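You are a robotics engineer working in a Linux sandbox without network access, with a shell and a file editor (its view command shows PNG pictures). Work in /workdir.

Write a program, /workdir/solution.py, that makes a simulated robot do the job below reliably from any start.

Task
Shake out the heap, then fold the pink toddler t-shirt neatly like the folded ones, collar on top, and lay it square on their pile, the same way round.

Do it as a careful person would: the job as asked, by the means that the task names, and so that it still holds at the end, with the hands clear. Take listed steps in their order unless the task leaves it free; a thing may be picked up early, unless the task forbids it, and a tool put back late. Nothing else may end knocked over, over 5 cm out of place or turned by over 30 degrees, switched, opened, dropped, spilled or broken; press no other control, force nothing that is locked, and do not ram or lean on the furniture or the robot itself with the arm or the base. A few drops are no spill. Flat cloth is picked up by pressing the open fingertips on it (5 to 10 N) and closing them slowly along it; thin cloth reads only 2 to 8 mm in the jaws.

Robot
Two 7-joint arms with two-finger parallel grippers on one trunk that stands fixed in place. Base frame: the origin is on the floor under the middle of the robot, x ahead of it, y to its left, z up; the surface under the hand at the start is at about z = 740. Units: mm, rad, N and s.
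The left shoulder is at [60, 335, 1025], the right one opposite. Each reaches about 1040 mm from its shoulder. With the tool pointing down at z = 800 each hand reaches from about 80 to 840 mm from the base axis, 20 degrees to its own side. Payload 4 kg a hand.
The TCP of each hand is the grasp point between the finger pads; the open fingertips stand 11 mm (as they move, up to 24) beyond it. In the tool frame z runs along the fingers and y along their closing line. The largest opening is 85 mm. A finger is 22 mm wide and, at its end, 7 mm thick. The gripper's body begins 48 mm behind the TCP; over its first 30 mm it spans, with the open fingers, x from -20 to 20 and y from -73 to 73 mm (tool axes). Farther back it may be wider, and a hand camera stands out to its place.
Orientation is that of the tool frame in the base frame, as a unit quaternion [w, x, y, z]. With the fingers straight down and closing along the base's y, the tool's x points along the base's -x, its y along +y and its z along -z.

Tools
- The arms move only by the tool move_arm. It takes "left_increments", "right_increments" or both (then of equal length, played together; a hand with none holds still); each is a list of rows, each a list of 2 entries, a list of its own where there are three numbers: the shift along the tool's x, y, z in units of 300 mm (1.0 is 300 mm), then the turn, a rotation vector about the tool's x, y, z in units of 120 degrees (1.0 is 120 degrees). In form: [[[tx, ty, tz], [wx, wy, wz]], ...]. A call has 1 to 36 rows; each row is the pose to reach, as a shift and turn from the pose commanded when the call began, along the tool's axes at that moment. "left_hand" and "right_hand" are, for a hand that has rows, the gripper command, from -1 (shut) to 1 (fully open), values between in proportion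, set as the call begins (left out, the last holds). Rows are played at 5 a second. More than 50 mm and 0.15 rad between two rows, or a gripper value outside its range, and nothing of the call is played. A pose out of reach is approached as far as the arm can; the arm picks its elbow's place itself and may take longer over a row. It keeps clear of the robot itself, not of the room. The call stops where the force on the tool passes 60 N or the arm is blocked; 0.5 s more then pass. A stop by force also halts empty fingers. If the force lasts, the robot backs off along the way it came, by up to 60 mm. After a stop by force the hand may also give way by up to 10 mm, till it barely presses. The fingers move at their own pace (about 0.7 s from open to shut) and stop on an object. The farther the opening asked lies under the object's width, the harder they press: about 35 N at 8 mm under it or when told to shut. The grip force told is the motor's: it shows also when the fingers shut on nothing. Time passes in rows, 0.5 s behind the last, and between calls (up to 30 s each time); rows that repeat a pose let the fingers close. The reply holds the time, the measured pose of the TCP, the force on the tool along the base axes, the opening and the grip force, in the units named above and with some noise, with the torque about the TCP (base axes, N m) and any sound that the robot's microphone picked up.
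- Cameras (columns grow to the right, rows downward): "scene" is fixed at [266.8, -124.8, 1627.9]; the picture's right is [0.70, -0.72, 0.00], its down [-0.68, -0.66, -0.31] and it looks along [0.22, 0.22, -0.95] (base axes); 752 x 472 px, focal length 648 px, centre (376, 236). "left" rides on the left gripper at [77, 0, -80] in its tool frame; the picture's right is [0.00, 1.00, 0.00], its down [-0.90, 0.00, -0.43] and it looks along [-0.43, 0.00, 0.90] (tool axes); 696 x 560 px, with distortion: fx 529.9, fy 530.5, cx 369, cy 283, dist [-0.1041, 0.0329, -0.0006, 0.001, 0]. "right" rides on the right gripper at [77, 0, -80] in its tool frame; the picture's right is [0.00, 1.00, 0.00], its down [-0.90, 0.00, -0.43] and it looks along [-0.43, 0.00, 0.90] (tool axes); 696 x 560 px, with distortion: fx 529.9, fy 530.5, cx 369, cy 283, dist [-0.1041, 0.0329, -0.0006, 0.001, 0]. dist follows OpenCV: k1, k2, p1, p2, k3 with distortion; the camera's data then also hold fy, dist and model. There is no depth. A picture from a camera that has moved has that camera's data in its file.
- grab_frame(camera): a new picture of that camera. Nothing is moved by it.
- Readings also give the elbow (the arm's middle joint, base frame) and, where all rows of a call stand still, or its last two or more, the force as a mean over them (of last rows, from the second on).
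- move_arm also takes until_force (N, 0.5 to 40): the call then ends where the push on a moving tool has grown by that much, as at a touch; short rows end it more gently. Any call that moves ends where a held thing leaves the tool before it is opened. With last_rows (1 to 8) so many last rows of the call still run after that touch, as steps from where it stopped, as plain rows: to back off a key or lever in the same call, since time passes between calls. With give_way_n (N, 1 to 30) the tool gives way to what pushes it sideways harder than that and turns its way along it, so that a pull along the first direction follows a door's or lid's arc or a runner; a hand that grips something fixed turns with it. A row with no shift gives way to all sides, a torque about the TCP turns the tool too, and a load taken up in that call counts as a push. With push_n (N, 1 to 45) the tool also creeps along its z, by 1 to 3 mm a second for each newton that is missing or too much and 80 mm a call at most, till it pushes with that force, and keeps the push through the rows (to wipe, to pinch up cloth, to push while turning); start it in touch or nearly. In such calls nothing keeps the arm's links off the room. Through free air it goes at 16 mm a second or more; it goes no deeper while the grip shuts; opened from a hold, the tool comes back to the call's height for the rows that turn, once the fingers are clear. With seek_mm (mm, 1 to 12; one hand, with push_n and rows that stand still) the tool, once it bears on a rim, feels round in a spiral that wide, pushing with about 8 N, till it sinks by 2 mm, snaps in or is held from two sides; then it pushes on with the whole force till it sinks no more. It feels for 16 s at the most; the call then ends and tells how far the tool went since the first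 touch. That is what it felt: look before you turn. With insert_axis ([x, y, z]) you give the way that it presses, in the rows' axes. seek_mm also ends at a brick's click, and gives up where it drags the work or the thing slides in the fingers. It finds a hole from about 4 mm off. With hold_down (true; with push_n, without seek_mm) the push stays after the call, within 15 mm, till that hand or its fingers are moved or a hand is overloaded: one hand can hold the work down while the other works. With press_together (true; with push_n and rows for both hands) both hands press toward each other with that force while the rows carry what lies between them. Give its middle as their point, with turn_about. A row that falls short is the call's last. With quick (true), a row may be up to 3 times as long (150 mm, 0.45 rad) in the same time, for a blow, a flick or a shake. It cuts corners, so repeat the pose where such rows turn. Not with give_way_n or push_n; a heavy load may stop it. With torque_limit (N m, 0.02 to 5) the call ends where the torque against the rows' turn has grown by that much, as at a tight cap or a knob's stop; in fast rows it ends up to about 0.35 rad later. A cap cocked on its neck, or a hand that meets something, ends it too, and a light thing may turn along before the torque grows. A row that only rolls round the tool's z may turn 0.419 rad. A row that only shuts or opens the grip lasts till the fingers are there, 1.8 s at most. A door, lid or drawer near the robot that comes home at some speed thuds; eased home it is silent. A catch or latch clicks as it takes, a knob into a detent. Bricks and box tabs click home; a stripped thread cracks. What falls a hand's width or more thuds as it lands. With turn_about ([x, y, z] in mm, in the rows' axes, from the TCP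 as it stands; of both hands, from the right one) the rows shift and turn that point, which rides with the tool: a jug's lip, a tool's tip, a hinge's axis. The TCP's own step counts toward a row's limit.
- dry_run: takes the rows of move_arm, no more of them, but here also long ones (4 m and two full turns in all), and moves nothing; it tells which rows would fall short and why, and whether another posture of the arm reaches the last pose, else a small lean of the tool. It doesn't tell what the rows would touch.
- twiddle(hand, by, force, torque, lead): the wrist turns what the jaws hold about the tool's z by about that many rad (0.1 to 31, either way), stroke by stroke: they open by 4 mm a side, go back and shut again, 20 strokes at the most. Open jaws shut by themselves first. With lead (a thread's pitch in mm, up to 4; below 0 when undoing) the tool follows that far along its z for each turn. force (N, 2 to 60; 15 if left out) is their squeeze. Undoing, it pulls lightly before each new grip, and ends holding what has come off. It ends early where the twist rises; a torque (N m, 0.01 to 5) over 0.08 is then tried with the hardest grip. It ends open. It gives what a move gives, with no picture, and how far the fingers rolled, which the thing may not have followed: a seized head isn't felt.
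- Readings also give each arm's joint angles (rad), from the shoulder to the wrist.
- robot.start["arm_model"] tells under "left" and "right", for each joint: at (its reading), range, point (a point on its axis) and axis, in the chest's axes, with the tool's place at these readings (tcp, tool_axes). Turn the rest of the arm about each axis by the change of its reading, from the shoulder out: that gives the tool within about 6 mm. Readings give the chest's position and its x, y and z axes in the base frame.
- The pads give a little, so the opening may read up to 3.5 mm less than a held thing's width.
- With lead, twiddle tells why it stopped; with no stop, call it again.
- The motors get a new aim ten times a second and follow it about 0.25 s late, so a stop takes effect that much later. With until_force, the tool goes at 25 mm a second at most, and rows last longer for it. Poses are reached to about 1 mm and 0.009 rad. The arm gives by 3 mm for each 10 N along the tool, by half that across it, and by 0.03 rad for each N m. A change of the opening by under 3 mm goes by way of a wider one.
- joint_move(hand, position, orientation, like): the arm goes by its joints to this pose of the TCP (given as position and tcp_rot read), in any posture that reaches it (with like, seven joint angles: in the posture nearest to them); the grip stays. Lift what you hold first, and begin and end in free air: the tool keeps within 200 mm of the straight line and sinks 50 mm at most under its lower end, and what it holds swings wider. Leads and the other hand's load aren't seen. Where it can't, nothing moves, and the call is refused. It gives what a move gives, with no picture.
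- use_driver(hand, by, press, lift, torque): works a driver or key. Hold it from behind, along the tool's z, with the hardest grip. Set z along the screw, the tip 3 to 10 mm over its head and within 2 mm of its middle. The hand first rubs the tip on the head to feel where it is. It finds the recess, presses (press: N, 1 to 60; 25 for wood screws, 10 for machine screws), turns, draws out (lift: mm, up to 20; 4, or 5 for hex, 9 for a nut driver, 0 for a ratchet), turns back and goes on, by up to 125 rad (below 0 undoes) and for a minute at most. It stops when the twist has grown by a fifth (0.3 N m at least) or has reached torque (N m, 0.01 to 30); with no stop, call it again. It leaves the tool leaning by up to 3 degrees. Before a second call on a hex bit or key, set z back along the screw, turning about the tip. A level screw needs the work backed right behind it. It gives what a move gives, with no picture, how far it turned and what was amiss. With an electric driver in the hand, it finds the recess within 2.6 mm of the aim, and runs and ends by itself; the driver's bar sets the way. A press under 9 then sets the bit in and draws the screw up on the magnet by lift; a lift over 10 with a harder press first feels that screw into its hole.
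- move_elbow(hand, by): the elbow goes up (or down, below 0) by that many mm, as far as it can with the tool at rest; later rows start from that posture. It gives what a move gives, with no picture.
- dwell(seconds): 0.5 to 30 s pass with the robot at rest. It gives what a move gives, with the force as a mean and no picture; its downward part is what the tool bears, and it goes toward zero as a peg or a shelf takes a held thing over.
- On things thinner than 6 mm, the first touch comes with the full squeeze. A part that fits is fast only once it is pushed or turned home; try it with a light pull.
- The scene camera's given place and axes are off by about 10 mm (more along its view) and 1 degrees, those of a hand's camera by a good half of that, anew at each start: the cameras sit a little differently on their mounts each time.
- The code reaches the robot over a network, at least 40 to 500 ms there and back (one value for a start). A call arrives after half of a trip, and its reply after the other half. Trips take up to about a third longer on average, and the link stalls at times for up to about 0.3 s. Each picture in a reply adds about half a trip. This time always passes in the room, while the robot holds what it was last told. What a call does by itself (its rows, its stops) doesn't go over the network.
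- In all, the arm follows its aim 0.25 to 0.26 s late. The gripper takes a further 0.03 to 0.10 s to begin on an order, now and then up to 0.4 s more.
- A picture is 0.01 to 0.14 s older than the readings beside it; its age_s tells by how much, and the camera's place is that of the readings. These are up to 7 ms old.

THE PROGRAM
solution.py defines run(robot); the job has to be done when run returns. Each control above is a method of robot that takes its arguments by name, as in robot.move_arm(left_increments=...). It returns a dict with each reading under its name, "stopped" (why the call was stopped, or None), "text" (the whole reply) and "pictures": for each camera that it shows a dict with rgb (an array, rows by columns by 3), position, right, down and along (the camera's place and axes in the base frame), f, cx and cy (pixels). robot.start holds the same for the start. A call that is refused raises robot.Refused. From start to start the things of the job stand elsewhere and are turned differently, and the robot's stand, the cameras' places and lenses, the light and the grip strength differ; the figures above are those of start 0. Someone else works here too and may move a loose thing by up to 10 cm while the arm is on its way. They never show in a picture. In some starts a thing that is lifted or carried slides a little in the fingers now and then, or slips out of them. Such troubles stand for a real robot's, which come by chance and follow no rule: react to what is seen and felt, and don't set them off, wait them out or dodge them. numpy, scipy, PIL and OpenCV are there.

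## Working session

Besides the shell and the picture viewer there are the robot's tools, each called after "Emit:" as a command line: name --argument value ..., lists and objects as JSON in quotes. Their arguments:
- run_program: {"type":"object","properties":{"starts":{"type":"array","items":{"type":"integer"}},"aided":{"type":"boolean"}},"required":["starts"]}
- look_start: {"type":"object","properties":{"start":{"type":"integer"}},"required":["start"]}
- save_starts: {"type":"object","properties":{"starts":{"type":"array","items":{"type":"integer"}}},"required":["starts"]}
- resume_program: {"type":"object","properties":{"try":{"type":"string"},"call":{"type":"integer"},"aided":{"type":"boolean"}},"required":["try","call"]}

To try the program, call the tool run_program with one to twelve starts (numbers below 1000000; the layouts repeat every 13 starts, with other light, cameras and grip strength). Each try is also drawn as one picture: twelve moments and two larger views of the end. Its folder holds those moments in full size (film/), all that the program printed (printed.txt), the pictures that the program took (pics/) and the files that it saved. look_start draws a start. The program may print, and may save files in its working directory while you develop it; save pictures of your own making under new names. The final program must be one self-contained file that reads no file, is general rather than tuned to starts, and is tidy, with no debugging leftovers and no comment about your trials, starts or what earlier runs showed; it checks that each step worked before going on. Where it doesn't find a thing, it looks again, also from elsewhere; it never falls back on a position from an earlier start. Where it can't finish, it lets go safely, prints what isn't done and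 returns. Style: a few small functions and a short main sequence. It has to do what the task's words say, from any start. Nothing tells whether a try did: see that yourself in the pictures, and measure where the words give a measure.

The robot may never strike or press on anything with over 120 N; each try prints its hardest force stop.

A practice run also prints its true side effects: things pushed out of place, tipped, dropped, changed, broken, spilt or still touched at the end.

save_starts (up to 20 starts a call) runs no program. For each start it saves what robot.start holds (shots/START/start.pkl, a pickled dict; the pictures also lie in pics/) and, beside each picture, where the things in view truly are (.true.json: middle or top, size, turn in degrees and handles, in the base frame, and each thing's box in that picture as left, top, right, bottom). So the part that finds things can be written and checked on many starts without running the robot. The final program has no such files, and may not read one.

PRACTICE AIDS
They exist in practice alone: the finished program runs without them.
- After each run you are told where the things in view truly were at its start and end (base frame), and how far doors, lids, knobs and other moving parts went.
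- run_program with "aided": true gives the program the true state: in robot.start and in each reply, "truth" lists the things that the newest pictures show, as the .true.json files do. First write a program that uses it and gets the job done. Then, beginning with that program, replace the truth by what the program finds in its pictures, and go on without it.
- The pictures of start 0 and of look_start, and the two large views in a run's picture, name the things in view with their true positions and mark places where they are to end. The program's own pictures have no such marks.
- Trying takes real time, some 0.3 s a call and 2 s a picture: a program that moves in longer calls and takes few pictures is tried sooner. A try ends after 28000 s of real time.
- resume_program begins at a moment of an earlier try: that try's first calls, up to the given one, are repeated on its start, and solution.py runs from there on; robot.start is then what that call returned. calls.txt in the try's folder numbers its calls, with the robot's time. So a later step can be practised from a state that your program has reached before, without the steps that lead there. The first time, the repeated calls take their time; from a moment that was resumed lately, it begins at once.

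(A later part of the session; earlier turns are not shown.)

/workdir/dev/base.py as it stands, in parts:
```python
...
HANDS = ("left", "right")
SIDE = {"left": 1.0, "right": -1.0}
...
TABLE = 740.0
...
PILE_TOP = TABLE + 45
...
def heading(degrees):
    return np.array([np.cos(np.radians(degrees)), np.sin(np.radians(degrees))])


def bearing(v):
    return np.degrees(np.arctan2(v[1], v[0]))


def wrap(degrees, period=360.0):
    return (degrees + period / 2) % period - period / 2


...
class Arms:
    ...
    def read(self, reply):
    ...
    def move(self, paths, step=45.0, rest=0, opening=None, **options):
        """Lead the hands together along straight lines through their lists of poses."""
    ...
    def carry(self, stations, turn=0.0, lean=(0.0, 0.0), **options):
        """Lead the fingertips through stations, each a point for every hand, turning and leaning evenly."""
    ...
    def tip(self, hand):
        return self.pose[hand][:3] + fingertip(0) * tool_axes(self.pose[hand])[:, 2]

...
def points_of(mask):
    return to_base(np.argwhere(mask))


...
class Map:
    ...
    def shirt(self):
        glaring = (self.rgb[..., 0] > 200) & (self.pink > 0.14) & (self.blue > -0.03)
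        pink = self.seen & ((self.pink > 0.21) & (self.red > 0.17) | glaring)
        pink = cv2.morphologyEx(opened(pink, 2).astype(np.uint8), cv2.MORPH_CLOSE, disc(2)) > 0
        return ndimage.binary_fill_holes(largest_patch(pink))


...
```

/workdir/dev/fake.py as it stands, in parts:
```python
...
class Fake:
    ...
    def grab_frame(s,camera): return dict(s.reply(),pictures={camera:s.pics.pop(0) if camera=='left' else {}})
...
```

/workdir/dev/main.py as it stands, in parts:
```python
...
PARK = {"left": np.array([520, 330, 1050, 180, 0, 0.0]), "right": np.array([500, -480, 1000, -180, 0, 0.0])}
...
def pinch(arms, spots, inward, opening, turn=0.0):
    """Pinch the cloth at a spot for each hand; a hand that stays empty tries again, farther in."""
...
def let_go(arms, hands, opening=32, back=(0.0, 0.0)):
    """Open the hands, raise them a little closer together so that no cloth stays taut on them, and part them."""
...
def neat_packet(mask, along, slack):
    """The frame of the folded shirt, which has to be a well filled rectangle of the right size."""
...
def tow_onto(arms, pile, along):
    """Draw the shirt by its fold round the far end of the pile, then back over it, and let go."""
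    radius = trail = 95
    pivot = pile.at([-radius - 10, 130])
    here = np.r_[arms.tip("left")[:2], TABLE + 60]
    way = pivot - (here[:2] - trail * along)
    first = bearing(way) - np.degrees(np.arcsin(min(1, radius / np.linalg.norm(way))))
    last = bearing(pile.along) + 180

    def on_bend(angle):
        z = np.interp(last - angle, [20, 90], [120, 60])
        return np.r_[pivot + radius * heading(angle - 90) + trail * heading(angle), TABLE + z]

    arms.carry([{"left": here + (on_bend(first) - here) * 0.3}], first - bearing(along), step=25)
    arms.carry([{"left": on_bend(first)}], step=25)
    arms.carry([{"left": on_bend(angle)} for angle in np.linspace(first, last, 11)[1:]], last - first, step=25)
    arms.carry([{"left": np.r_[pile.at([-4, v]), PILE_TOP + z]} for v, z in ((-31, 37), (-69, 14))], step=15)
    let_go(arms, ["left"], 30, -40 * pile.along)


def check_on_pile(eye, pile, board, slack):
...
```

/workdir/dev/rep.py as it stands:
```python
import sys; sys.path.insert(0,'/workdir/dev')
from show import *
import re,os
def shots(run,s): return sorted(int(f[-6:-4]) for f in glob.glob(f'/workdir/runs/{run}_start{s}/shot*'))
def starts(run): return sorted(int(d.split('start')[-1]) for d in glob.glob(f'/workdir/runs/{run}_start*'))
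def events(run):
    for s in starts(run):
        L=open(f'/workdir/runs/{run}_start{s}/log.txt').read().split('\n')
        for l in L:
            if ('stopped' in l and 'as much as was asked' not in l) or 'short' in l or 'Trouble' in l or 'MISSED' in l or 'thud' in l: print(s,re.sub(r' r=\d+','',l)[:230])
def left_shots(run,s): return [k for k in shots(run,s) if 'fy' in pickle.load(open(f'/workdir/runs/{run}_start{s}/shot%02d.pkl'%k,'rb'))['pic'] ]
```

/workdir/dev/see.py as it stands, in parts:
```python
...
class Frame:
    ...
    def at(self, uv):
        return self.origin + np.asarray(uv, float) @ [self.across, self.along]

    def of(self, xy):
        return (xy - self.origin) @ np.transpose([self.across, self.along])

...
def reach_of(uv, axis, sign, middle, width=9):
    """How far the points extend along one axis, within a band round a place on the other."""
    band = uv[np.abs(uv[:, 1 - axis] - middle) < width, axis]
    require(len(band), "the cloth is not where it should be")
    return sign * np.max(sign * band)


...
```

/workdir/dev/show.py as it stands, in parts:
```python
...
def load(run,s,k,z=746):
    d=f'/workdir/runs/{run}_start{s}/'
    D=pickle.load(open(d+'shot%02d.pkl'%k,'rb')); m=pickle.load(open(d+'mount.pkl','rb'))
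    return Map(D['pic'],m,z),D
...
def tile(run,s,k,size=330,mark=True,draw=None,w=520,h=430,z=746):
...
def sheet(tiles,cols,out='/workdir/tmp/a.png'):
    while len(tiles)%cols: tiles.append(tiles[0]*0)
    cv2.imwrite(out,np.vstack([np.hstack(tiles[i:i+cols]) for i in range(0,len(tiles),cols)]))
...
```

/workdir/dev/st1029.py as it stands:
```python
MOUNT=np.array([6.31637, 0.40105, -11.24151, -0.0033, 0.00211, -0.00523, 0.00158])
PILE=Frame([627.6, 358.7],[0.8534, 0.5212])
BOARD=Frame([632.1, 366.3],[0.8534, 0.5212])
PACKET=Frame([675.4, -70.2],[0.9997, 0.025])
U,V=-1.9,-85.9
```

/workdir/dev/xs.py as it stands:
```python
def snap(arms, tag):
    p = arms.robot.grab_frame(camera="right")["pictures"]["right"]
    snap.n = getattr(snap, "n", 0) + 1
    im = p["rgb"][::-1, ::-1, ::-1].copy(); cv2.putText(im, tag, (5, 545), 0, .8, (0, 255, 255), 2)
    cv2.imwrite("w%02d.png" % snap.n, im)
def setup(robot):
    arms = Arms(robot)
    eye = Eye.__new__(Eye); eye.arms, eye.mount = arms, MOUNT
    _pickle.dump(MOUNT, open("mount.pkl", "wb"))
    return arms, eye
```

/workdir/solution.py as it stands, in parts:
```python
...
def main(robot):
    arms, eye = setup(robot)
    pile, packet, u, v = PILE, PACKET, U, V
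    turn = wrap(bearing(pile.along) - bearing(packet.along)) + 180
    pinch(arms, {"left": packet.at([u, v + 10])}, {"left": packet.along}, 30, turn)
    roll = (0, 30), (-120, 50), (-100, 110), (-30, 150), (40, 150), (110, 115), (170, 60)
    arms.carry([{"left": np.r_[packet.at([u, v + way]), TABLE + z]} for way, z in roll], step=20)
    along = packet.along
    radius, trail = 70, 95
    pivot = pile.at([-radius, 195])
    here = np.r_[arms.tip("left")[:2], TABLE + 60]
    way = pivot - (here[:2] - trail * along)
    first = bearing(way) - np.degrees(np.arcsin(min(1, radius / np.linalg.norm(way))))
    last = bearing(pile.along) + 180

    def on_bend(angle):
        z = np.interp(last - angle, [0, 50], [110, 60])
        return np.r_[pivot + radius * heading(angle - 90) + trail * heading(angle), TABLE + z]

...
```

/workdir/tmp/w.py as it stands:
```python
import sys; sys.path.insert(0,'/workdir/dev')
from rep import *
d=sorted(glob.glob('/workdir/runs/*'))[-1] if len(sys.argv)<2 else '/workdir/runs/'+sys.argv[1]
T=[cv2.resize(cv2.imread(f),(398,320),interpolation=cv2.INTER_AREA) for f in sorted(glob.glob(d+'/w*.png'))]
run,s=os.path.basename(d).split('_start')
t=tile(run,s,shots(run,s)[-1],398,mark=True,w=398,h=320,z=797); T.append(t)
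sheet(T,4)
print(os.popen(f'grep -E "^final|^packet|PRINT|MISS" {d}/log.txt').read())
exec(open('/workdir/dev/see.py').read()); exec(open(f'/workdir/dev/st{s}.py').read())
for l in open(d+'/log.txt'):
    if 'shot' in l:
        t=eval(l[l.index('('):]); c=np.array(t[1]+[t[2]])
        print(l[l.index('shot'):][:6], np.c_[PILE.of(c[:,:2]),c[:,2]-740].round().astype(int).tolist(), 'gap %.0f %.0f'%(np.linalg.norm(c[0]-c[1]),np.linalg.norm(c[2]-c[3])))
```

View /workdir/tmp/a.png

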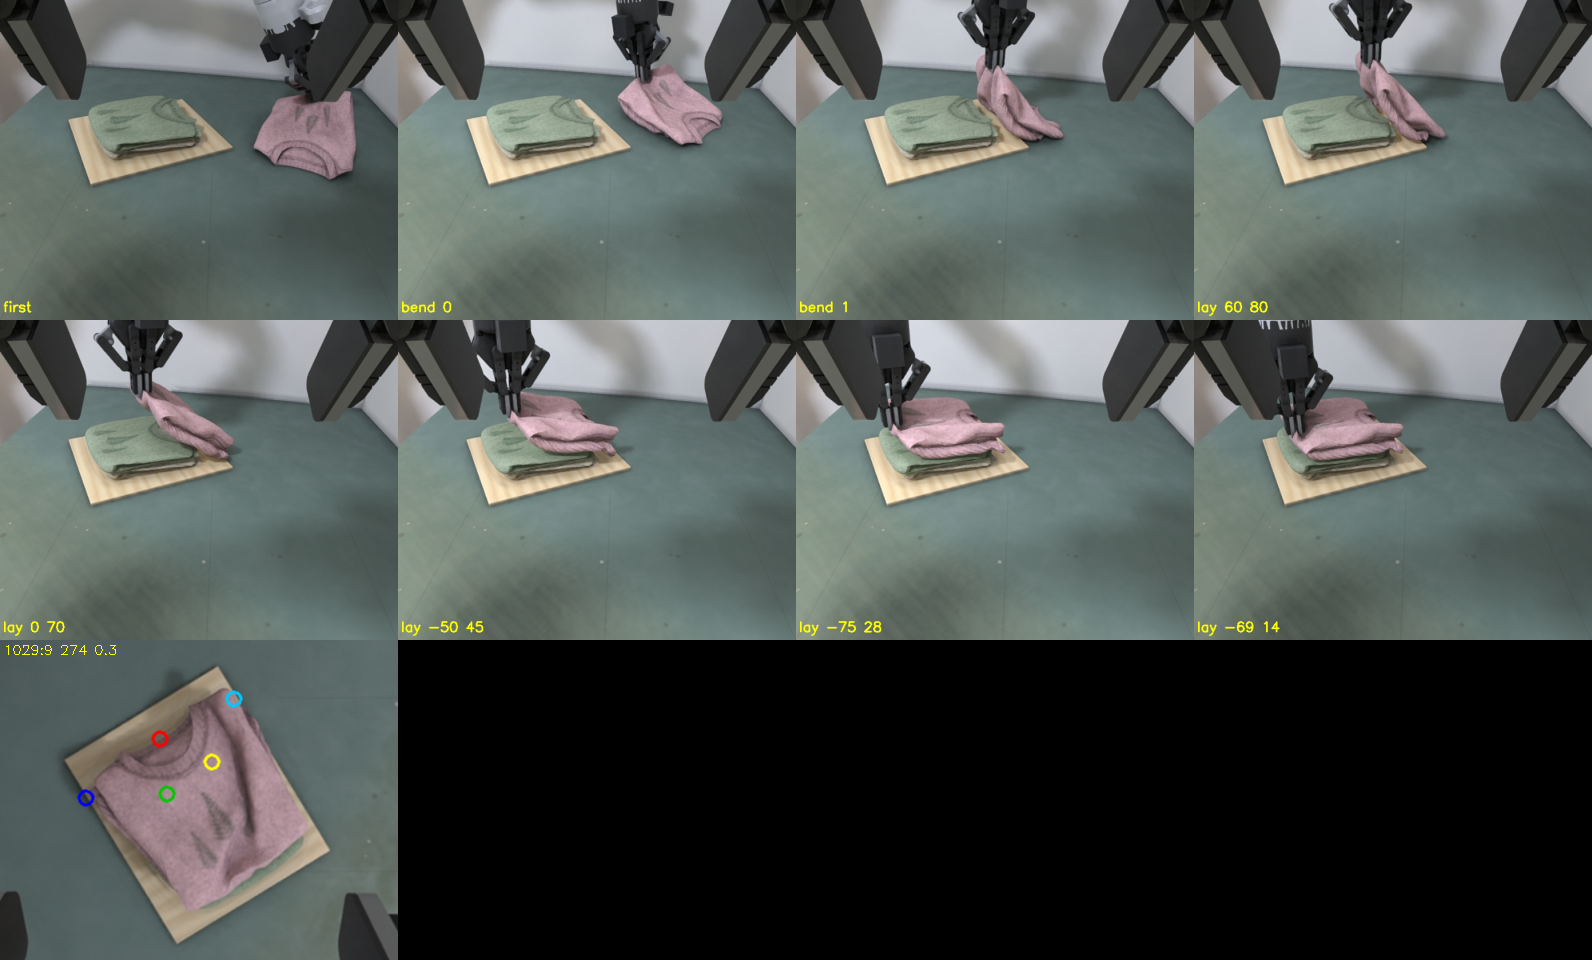

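```bash
cd /workdir && cat > dev/x4.py <<'E'
def main(robot):
    arms, eye = setup(robot)
    pile, packet, u, v = PILE, PACKET, U, V
    pinch(arms, {"left": packet.at([u, v + 10])}, {"left": packet.along}, 30, 180)
    radius, trail = 55, 105
    pivot = packet.at([u, v + 10 + trail - 60]) + [0, -radius]
    arms.carry([{"left": np.r_[packet.at([u, v + 10 - 60]), TABLE + 35]}], step=25)
    arms.carry([{"left": np.r_[pivot + radius * heading(a - 90) + trail * heading(a), TABLE + 35]} for a in np.linspace(180, 360, 11)[1:]], 180, step=30)
    arms.carry([{"left": np.r_[pivot + [trail + 20, -radius], TABLE + 20]}], step=30)
    let_go(arms, ["left"], 30)
    _, mask = eye.shirt(TABLE + 12)
    packet = neat_packet(mask, (-1, 0), 3)
    uv = packet.of(points_of(mask))
    spots = {}
    for hand in HANDS:
        u = reach_of(uv, 0, -SIDE[hand], -50) + SIDE[hand] * 24
        spots[hand] = packet.at([u, reach_of(uv, 1, -1, u) + 10])
    turn = wrap(bearing(pile.along) - bearing(-packet.along))
    pinch(arms, spots, {h: packet.along for h in HANDS}, 30, turn)
    span = np.linalg.norm(spots["left"] - spots["right"]); mid = (spots["left"] + spots["right"]) / 2
    def pair(centre, z, angle):
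        return {h: np.r_[centre + SIDE[h] * heading(angle + 90) * span / 2, z] for h in HANDS}
    a0 = bearing(-packet.along)
    arms.carry([pair(mid + way * packet.along, TABLE + z, a0) for way, z in ((0, 30), (-20, 100), (30, 170), (90, 215), (100, 260))], step=25)
    here = mid + 100 * packet.along; there = pile.at([0, 115])
    robot.grab_frame(camera="scene")
    arms.carry([pair(here + (there - here) * p, TABLE + 260, a0 + turn * p) for p in (0.25, 0.5, 0.75, 1)], turn, step=30)
    robot.grab_frame(camera="scene")
    arms.carry([pair(pile.at([0, vv]), PILE_TOP + z, a0 + turn) for vv, z in ((115, 160), (80, 145), (30, 112))], step=15)
    robot.grab_frame(camera="scene")
    arms.carry([pair(pile.at([0, vv]), PILE_TOP + z, a0 + turn) for vv, z in ((-20, 72), (-55, 38), (-74, 14))], step=15)
    robot.grab_frame(camera="scene")
    let_go(arms, HANDS, 30, -40 * pile.along)
    arms.move({"right": [PARK["right"]]}, step=90, quick=True)
    check_on_pile(eye, pile, BOARD, 3)
run = main
E
cat dev/base.py dev/see.py dev/main.py dev/st1029.py dev/xs.py dev/x4.py dev/log.py > solution.py
```

```text
(no output)
```

Emit:
resume_program --try "013_start1029" --call 135 --aided true

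```text
start 1029: the program ran to its end; ended at 377 s after 41 calls; force stops 0; side effects: none; picture: runs/017_start1029/film.png
truly, at the start (base frame, mm): pink toddler t-shirt middle [527.0, -32.0, 761.0], its own corners (two of the hem, then the upper outer ends) [[443.0, -15.0, 743.0], [456.0, -92.0, 743.0], [529.0, -113.0, 741.0], [527.0, 48.0, 741.0]], the middle of its top edge [555.0, -76.0, 741.0], 25% lying open; folded toddler t-shirt middle [627.0, 361.0, 776.0], turned -57.0 degrees; folded toddler t-shirt middle [631.0, 369.0, 756.0], turned -60.0 degrees; shirt board middle [629.0, 368.0, 743.0], turned -59.0 degrees
truly, at the end (base frame, mm): pink toddler t-shirt middle [623.0, 365.0, 796.0], its own corners (two of the hem, then the upper outer ends) [[584.0, 481.0, 748.0], [733.0, 339.0, 780.0], [676.0, 386.0, 793.0], [668.0, 359.0, 793.0]], the middle of its top edge [706.0, 407.0, 784.0], 35% lying open; folded toddler t-shirt middle [627.0, 361.0, 776.0], turned -57.0 degrees; folded toddler t-shirt middle [631.0, 369.0, 756.0], turned -60.0 degrees; shirt board middle [629.0, 368.0, 743.0], turned -59.0 degrees
```

```bash
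cd /workdir; sed -i 's/T.append(t)$/T.append(t); T+=[tile(run,s,k,398,w=398,h=320,z=752) for k in left_shots(run,s)[:1] if not T[:-1]]/' tmp/w.py; python3 tmp/w.py; cut -c1-230 $(ls -d runs/* | tail -1)/log.txt | grep -v shot
```

```text
packet [ 705. -191.] 178 [158. 174.] 0.94
MISSED ['left']
MISSED ['left']
packet [633. 368.] 36 [215. 192.] 0.78
final [ 5. 10.] 5 990

shot01 [[-424, -269, 5], [-497, -316, 6], [-493, -200, 14], [-541, -242, 18], [-465, -285, 2]] gap 87 64
shot02 [[-397, -221, 120], [-543, -304, 99], [-483, -229, 148], [-517, -272, 154], [-513, -227, 88]] gap 169 55
shot03 [[98, 68, 130], [-71, 92, 105], [-6, 115, 137], [-26, 104, 148], [-22, 131, 100]] gap 172 26
shot04 [[105, 21, 28], [-63, 81, 33], [-8, 79, 49], [-26, 58, 58], [-10, 103, 11]] gap 179 29
shot05 [[126, 26, 11], [-73, 79, 42], [-2, 56, 55], [-22, 34, 54], [-1, 89, 46]] gap 208 29
shot06 [[127, 27, 8], [-72, 80, 40], [-2, 56, 53], [-21, 35, 53], [0, 92, 44]] gap 208 28
pinch {'left': [600.0, -74.0, 764.0, 91.0, 0.0, 0.0]} 
#1 pinch<main t=293.1 r=3 | l [604, -77, 846] F[-0.5, 0.1, -0.5] w30.3 e162 | r [500, -480, 1000] F[-0.5, 0.5, 0.1] w29.7 e-590 
#2 pinch<main t=294.5 r=3 
#3 pinch<main t=298.4 r=14 | l [599, -74, 772] F[0.8, -0.4, 2.8] w30.3 e170 
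#4 press_and_close<pinch t=299.7 r=21 | l [599, -74, 772] F[-0.6, -0.1, 6.3] w30.3 e171 
#5 press_and_close<pinch t=301.0 r=29 | l [599, -74, 771] F[0.4, 0.1, 5.4] w3.3 e166 
#6 main<run t=302.4 r=37 | l [538, -75, 795] F[-1.2, -0.5, -0.5] w3.3 e182 
#7 main<run t=309.1 r=80 | l [741, -176, 797] F[0.7, 0.5, 0.0] w3.3 e106 
#8 main<run t=310.2 r=87 | l [759, -177, 781] F[0.0, -0.8, -0.5] w3.3 e106 
#9 let_go<main t=311.3 r=94 | l [760, -176, 781] F[0.9, -0.7, 0.0] w29.9 e108 
#10 let_go<main t=313.0 r=101 | l [758, -114, 939] F[-0.5, 0.2, -0.4] w29.9 e163 
#11 shirt<main t=315.3 r=103 | l [520, -50, 1239] F[0.3, 0.2, 1.4] w85.4 e212 | r [500, -480, 1000] F[0.7, 0.0, 0.1] w84.7 e-584 
packet [ 705. -191.] 178 [158. 174.] 0.94
pinch {'left': [774.0, -131.0, 760.0, 88.0, 18.0, -26.0], 'right': [779.0, -249.0, 764.0, -272.0, 4.0, 6.0]} 33
#13 pinch<main t=320.1 r=109 | l [777, -133, 850] F[0.0, -0.1, -1.1] w30.1 e210 | r [778, -247, 849] F[0.5, 0.6, 0.3] w30.0 e-303 
#14 pinch<main t=321.5 r=111 
#15 pinch<main t=325.7 r=124 | l [774, -132, 779] F[-0.5, -0.6, 1.8] w30.1 e217 | r [780, -250, 774] F[0.3, 0.5, 2.0] w30.0 e-298 stopped in row 16 (left hand): the force on the tool changed by as much as was asked; the commanded 
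#16 press_and_close<pinch t=327.1 r=134 | l [775, -132, 778] F[-1.0, 0.4, 4.7] w30.1 e214 | r [780, -250, 773] F[0.2, -0.6, 3.6] w30.0 e-298 
#17 press_and_close<pinch t=329.8 r=156 | l [777, -136, 773] F[-1.0, 0.6, 5.0] w0.0 e209 | r [780, -250, 772] F[-1.2, 0.4, 6.6] w2.5 e-298 
MISSED ['left']
#18 pinch<main t=331.6 r=171 | l [777, -135, 793] F[0.0, -0.2, 0.5] w0.0 e206 
#19 pinch<main t=333.7 r=189 | l [777, -135, 792] F[-0.3, -0.4, 0.1] w38.2 e206 
#20 pinch<main t=335.0 r=200 | l [774, -136, 777] F[-1.1, 1.5, 4.2] w38.2 e212 
#21 press_and_close<pinch t=336.4 r=211 | l [773, -136, 776] F[-1.3, 1.1, 5.5] w38.4 e213 
#22 press_and_close<pinch t=338.3 r=226 | l [775, -138, 774] F[-1.5, 0.8, 5.2] w0.2 e208 
MISSED ['left']
#23 pinch<main t=339.4 r=235 | l [774, -137, 793] F[-0.5, -1.1, -0.1] w0.2 e206 
#24 pinch<main t=340.7 r=246 | l [774, -137, 794] F[1.0, -0.2, 0.4] w45.5 e205 
#25 pinch<main t=342.0 r=256 | l [770, -138, 778] F[-0.5, 0.2, 4.5] w46.1 e210 
#26 press_and_close<pinch t=343.4 r=266 | l [770, -138, 777] F[-1.2, 1.0, 5.5] w46.4 e211 
#27 press_and_close<pinch t=345.5 r=285 | l [773, -140, 774] F[-1.2, 0.4, 6.2] w3.1 e208 
#28 main<run t=349.8 r=309 | l [674, -130, 1017] F[0.2, 0.2, -0.5] w3.1 e202 | r [678, -248, 1020] F[0.5, 0.4, 0.2] w2.5 e-296 
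#30 main<run t=355.6 r=343 | l [697, 467, 1022] F[-0.3, -1.2, -0.7] w3.1 e486 | r [737, 357, 1013] F[0.7, 0.0, 0.8] w2.3 e-69 
#32 main<run t=359.2 r=366 | l [626, 421, 921] F[-0.3, -0.2, 0.6] w3.1 e509 | r [672, 317, 915] F[0.4, -0.1, -0.8] w2.3 e-61 
#34 main<run t=363.5 r=396 | l [538, 369, 824] F[1.1, -0.2, 4.4] w3.1 e512 | r [588, 268, 820] F[0.2, -0.5, -0.4] w2.3 e-49 
#36 let_go<main t=366.7 r=431 | l [539, 369, 825] F[0.4, -0.5, 0.5] w30.0 e515 | r [588, 268, 821] F[-0.5, 1.2, -0.2] w30.0 e-49 
#37 let_go<main t=369.2 r=441 | l [506, 384, 940] F[0.4, 0.1, 0.6] w30.0 e503 | r [551, 190, 942] F[0.5, -0.8, 1.0] w30.0 e-115 
#38 main<run t=372.8 r=443 | r [504, -478, 997] F[0.1, 0.3, 0.7] w30.0 e-393 
#39 main<run t=374.2 r=444 
#40 check_on_pile<main t=376.9 r=446 | l [595, 366, 1151] F[0.3, 0.8, 1.2] w85.3 e396 | r [500, -482, 1000] F[-1.0, 0.3, -0.6] w85.3 e-399 
packet [633. 368.] 36 [215. 192.] 0.78
final [ 5. 10.] 5 990
```

View /workdir/tmp/a.png

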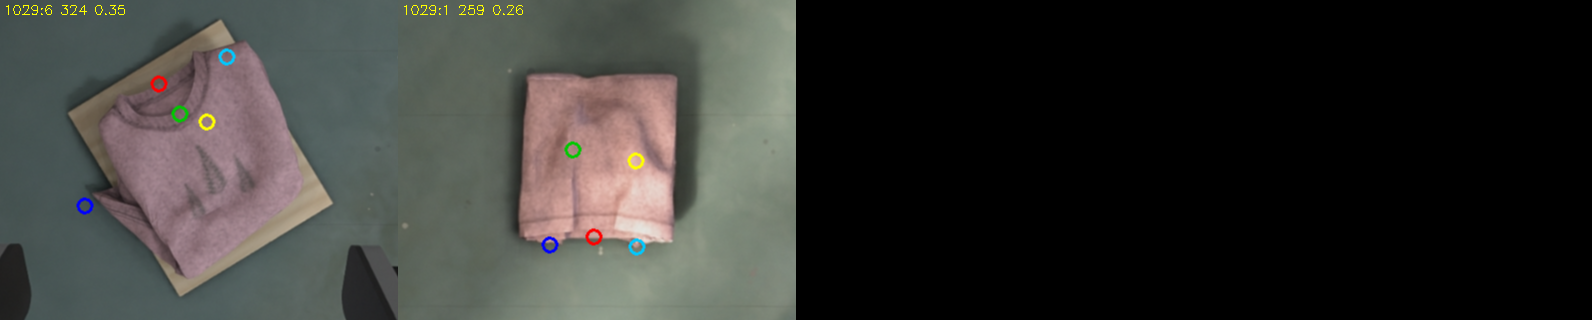

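```bash
cd /workdir && sed -n '/^def fold_in_half/,/^def neat_packet/p' runs/010_start13/solution.py; grep -h "variant\|way" runs/010_start*/log.txt | head -14 | cut -c1-120; cat > tmp/s14.py <<'E'
import sys; sys.path.insert(0,'/workdir/dev')
from rep import *
T=[]
for run,ss in (('010',(13,15,17,22,24,18,19)),('009',(0,3,6))):
  for s in ss:
    W={k:pickle.load(open(f'/workdir/runs/{run}_start{s}/shot%02d.pkl'%k,'rb'))['where'] for k in shots(run,s)}
    if run=='010':
        st=[k for k,w in W.items() if 'look_at_strip' in w]; pk=[k for k,w in W.items() if w[:2]==['shirt','fold_and_stack']]; fi=[k for k,w in W.items() if 'check_on_pile' in w]
        L=[x[-1] if x else 99 for x in (st,pk,fi)]
    else: k=max(W); L=[k-3,k-2,k]
    T+=[tile(run,s,k,260,w=400,h=400,z=z) for k,z in zip(L,(748,752,797))]
sheet(T,6)
E
python3 tmp/s14.py
```

```text
def fold_in_half(arms, frame, mask):
    """Fold the hem up to the collar."""
    uv = frame.of(points_of(mask))
    end = 1 if V["way"] == "collar" else -1
    line = uv[:, 1].max() - FOLDED_SIZE[1] + end * 11
    spots, goals = {}, {}
    for hand in HANDS:
        u = reach_of(uv, 0, SIDE[hand], 280 if end > 0 else 40) - SIDE[hand] * 19
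        v = reach_of(uv, 1, end, u, 4) - end * (13 if end > 0 else 10)
        spots[hand], goals[hand] = frame.at([u, v]), frame.at([u, 2 * line - v])
    fold(arms, spots, goals, 30, 24)


def neat_packet(mask, along, slack):
variant {'way': 'collar'}
variant {'way': 'collar'}
variant {'way': 'collar'}
variant {'way': 'flip'}
variant {'way': 'collar'}
variant {'way': 'collar'}
variant {'way': 'collar'}
variant {'way': 'flip'}
variant {'way': 'flip'}
variant {'way': 'collar'}
variant {'way': 'flip'}
variant {'way': 'collar'}
```

View /workdir/tmp/a.png

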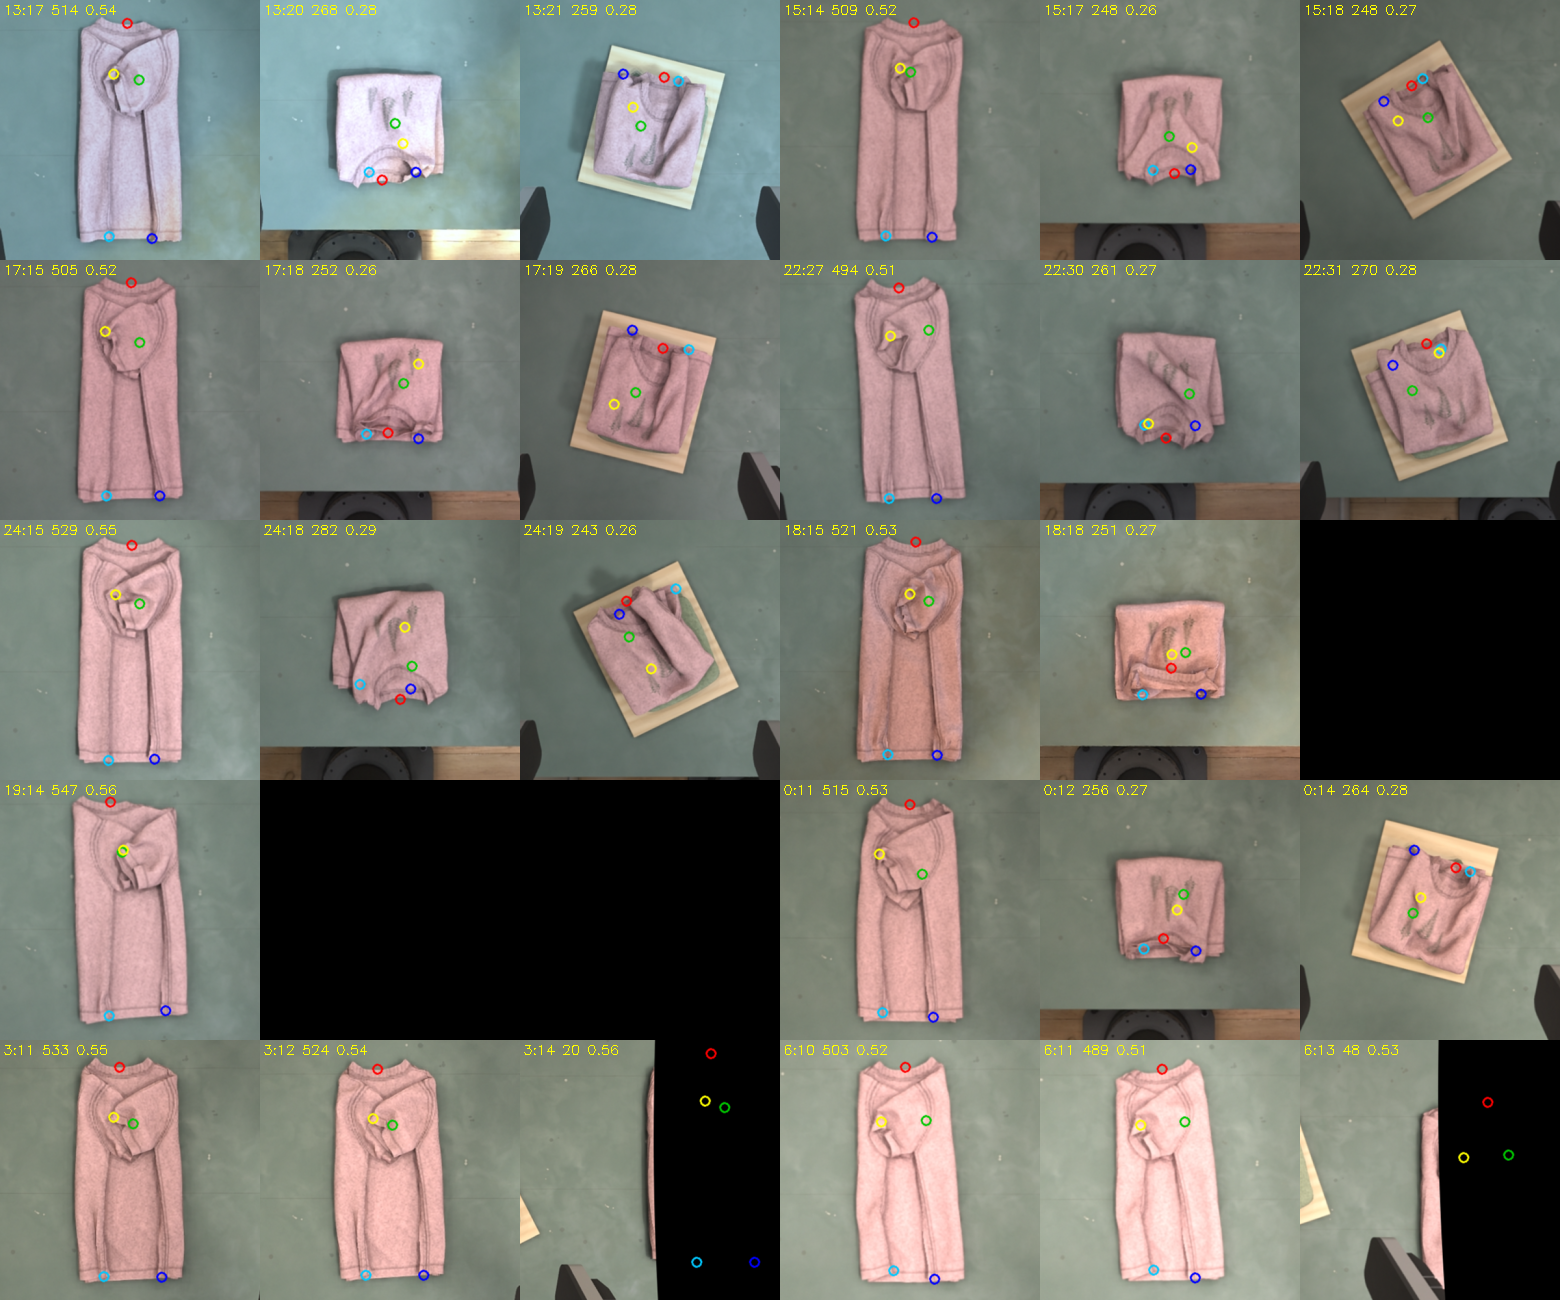

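```bash
cd /workdir && cat > dev/x5.py <<'E'
def main(robot):
    arms, eye = setup(robot)
    pile, packet, u, v = PILE, PACKET, U, V
    turn = wrap(bearing(pile.along) - bearing(packet.along)) + 180
    pinch(arms, {"left": packet.at([u, v + 10])}, {"left": packet.along}, 30, turn)
    arms.move({"right": [np.array([640, -380, 950, -270, 0, 35.0])]}, opening=85, step=90, quick=True)
    roll = (0, 30), (-120, 50), (-100, 110), (-30, 150), (40, 140), (110, 95), (170, 35)
    arms.carry([{"left": np.r_[packet.at([u, v + way]), TABLE + z]} for way, z in roll], step=20)
    snap(arms, "rolled")
    along = packet.along
    radius, trail = 70, 105
    pivot = pile.at([-radius, 195])
    here = np.r_[arms.tip("left")[:2], TABLE + 35]
    way = pivot - (here[:2] - trail * along)
    first = bearing(way) - np.degrees(np.arcsin(min(1, radius / np.linalg.norm(way))))
    last = bearing(pile.along) + 180

    def on_bend(angle):
        z = np.interp(last - angle, [0, 15, 45], [88, 85, 35])
        return np.r_[pivot + radius * heading(angle - 90) + trail * heading(angle), TABLE + z]

    arms.carry([{"left": here + (on_bend(first) - here) * 0.3}], first - bearing(along), step=25)
    snap(arms, "turned")
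    arms.carry([{"left": on_bend(first)}], step=25)
    arms.move({"right": [np.array([740, 40, 1000, -270, 0, 30.0])]}, opening=85, step=90, quick=True)
    snap(arms, "first")
    A = np.linspace(first, last, 11)[1:]
    for k in range(2):
        arms.carry([{"left": on_bend(angle)} for angle in A[5 * k:5 * k + 5]], (last - first) / 2, step=25)
        snap(arms, f"bend {k}")
    for vv, z in ((45, 40), (0, 30), (-50, 25), (-75, 20), (-69, 14)):
        arms.carry([{"left": np.r_[pile.at([0, vv]), PILE_TOP + z]}], step=15)
        snap(arms, f"lay {vv} {z}")
    let_go(arms, ["left"], 30, -40 * pile.along)
    check_on_pile(eye, pile, BOARD, 3)
run = main
E
cat dev/base.py dev/see.py dev/main.py dev/st1029.py dev/xs.py dev/x5.py dev/log.py > solution.py
```

```text
(no output)
```

Emit:
resume_program --try "013_start1029" --call 135 --aided true

```text
start 1029: the program ran to its end; ended at 346 s after 33 calls; force stops 0; side effects: none; picture: runs/018_start1029/film.png
truly, at the start (base frame, mm): pink toddler t-shirt middle [527.0, -32.0, 761.0], its own corners (two of the hem, then the upper outer ends) [[443.0, -15.0, 743.0], [456.0, -92.0, 743.0], [529.0, -113.0, 741.0], [527.0, 48.0, 741.0]], the middle of its top edge [555.0, -76.0, 741.0], 25% lying open; folded toddler t-shirt middle [627.0, 361.0, 776.0], turned -57.0 degrees; folded toddler t-shirt middle [631.0, 369.0, 756.0], turned -60.0 degrees; shirt board middle [629.0, 368.0, 743.0], turned -59.0 degrees
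truly, at the end (base frame, mm): pink toddler t-shirt middle [627.0, 361.0, 798.0], its own corners (two of the hem, then the upper outer ends) [[639.0, 470.0, 780.0], [738.0, 327.0, 766.0], [625.0, 395.0, 804.0], [669.0, 345.0, 791.0]], the middle of its top edge [691.0, 407.0, 776.0], 30% lying open; folded toddler t-shirt middle [606.0, 347.0, 776.0], turned -57.0 degrees; folded toddler t-shirt middle [623.0, 364.0, 756.0], turned -60.0 degrees; shirt board middle [629.0, 368.0, 743.0], turned -59.0 degrees
```

```bash
cd /workdir; python3 tmp/w.py
```

```text
packet [632. 357.] 36 [185. 173.] 0.84
final [-4.  3.] 4 912

shot01 [[-425, -253, 2], [-297, -189, 11], [-418, -200, 21], [-358, -170, 6], [-360, -251, 2]] gap 144 68
shot02 [[-447, -64, 3], [-320, -140, 11], [-395, -41, 18], [-339, -76, 6], [-411, -119, 2]] gap 148 68
shot03 [[-207, 257, 3], [-90, 168, 12], [-152, 274, 17], [-100, 231, 6], [-176, 198, 2]] gap 147 69
shot04 [[-57, 341, 4], [-106, 201, 12], [-23, 293, 17], [-48, 231, 5], [-102, 293, 2]] gap 149 68
shot05 [[79, 194, 4], [-89, 189, 8], [31, 149, 22], [-37, 145, 6], [3, 225, 2]] gap 168 70
shot06 [[80, 164, 3], [-84, 172, 8], [32, 121, 31], [-36, 121, 13], [5, 192, 2]] gap 164 71
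shot07 [[84, 129, 10], [-77, 146, 9], [33, 87, 47], [-34, 89, 24], [9, 144, 2]] gap 162 70
shot08 [[85, 91, 29], [-86, 95, 12], [30, 41, 65], [-33, 52, 51], [7, 94, 24]] gap 172 66
shot09 [[89, 68, 42], [-84, 79, 27], [32, 15, 64], [-33, 28, 51], [8, 78, 37]] gap 174 68
shot10 [[89, 68, 41], [-85, 79, 27], [31, 16, 64], [-33, 28, 51], [8, 78, 36]] gap 175 67
shot11 [[89, 68, 40], [-85, 78, 26], [32, 17, 64], [-33, 28, 51], [8, 79, 36]] gap 174 68
```

View /workdir/tmp/a.png

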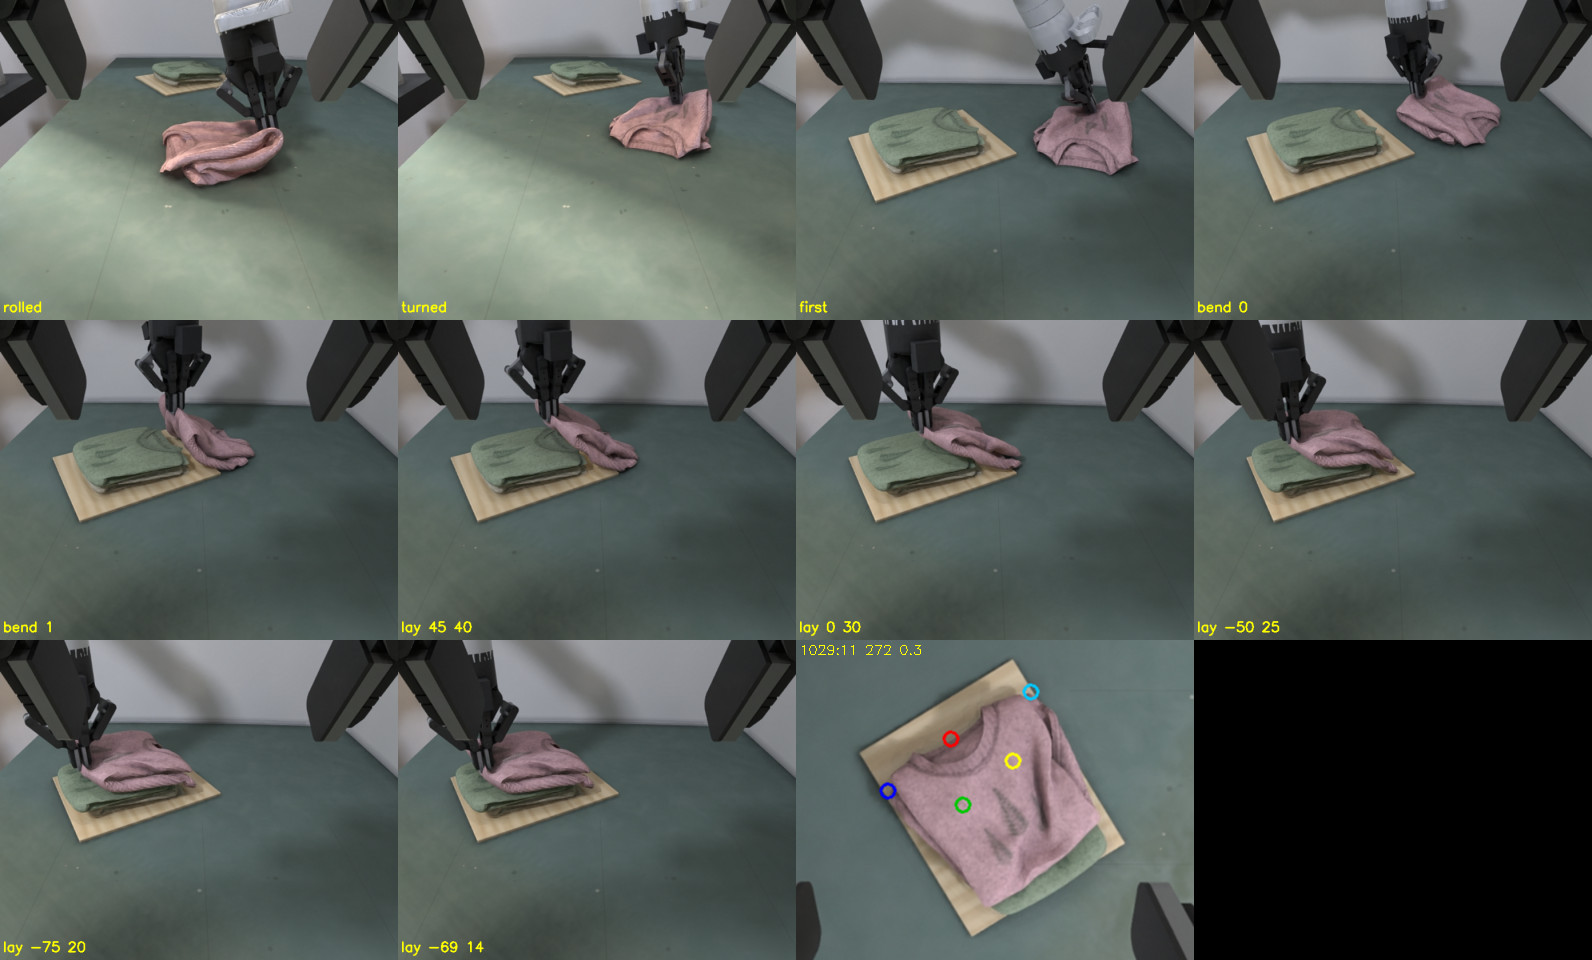

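```bash
cd /workdir && python3 - <<'E'
s=open('dev/x5.py').read()
s=s.replace("(-30, 150), (40, 140), (110, 95), (170, 35)","(-30, 155), (40, 163), (110, 135), (165, 90), (200, 60)")
s=s.replace("radius, trail = 70, 105","radius, trail = 70, 95").replace("TABLE + 35]","TABLE + 60]")
s=s.replace("[0, 15, 45], [88, 85, 35]","[0, 50], [110, 60]")
s=s.replace("((45, 40), (0, 30), (-50, 25), (-75, 20), (-69, 14))","((70, 112), (30, 115), (-15, 88), (-50, 52), (-76, 26), (-70, 14))")
s=s.replace('''    snap(arms, "turned")\n''','')
open('dev/x6.py','w').write(s)
E
cat dev/base.py dev/see.py dev/main.py dev/st1029.py dev/xs.py dev/x6.py dev/log.py > solution.py
```

```text
(no output)
```

Emit:
resume_program --try "013_start1029" --call 135 --aided true

```text
start 1029: the program ran to its end; ended at 348 s after 34 calls; force stops 0; side effects: none; picture: runs/019_start1029/film.png
truly, at the start (base frame, mm): pink toddler t-shirt middle [527.0, -32.0, 761.0], its own corners (two of the hem, then the upper outer ends) [[443.0, -15.0, 743.0], [456.0, -92.0, 743.0], [529.0, -113.0, 741.0], [527.0, 48.0, 741.0]], the middle of its top edge [555.0, -76.0, 741.0], 25% lying open; folded toddler t-shirt middle [627.0, 361.0, 776.0], turned -57.0 degrees; folded toddler t-shirt middle [631.0, 369.0, 756.0], turned -60.0 degrees; shirt board middle [629.0, 368.0, 743.0], turned -59.0 degrees
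truly, at the end (base frame, mm): pink toddler t-shirt middle [622.0, 352.0, 801.0], its own corners (two of the hem, then the upper outer ends) [[640.0, 475.0, 779.0], [711.0, 353.0, 800.0], [607.0, 379.0, 805.0], [652.0, 317.0, 801.0]], the middle of its top edge [707.0, 386.0, 788.0], 30% lying open; folded toddler t-shirt middle [627.0, 361.0, 776.0], turned -57.0 degrees; folded toddler t-shirt middle [631.0, 369.0, 756.0], turned -60.0 degrees; shirt board middle [629.0, 368.0, 743.0], turned -59.0 degrees
```

```bash
cd /workdir; python3 tmp/w.py
```

```text
packet [630. 366.] 30 [183. 184.] 0.83
final [5. 6.] -1 1037

shot01 [[-466, -235, 2], [-357, -173, 10], [-448, -152, 25], [-392, -110, 14], [-377, -213, 2]] gap 125 71
shot02 [[-220, 275, 2], [-114, 199, 12], [-135, 292, 24], [-74, 258, 14], [-156, 196, 2]] gap 131 71
shot03 [[-53, 358, 2], [-86, 229, 13], [-5, 282, 25], [-16, 213, 15], [-103, 266, 2]] gap 133 70
shot04 [[89, 178, 2], [-51, 172, 10], [29, 130, 44], [-41, 110, 36], [-24, 204, 2]] gap 140 73
shot05 [[92, 109, 8], [-46, 119, 17], [29, 97, 87], [-43, 79, 76], [-17, 128, 5]] gap 139 75
shot06 [[90, 94, 11], [-44, 111, 33], [28, 72, 97], [-44, 60, 84], [-17, 109, 17]] gap 136 75
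shot07 [[90, 94, 22], [-48, 100, 51], [28, 40, 86], [-45, 34, 72], [-19, 108, 33]] gap 141 74
shot08 [[93, 86, 33], [-48, 86, 59], [27, 16, 70], [-47, 16, 61], [-20, 98, 42]] gap 144 75
shot09 [[94, 72, 41], [-47, 66, 61], [29, -9, 67], [-47, -1, 60], [-18, 80, 48]] gap 142 77
shot10 [[94, 72, 40], [-48, 67, 60], [29, -9, 67], [-48, -2, 61], [-18, 80, 48]] gap 143 77
shot11 [[93, 71, 39], [-48, 68, 60], [28, -7, 65], [-48, -1, 61], [-18, 82, 48]] gap 143 77
```

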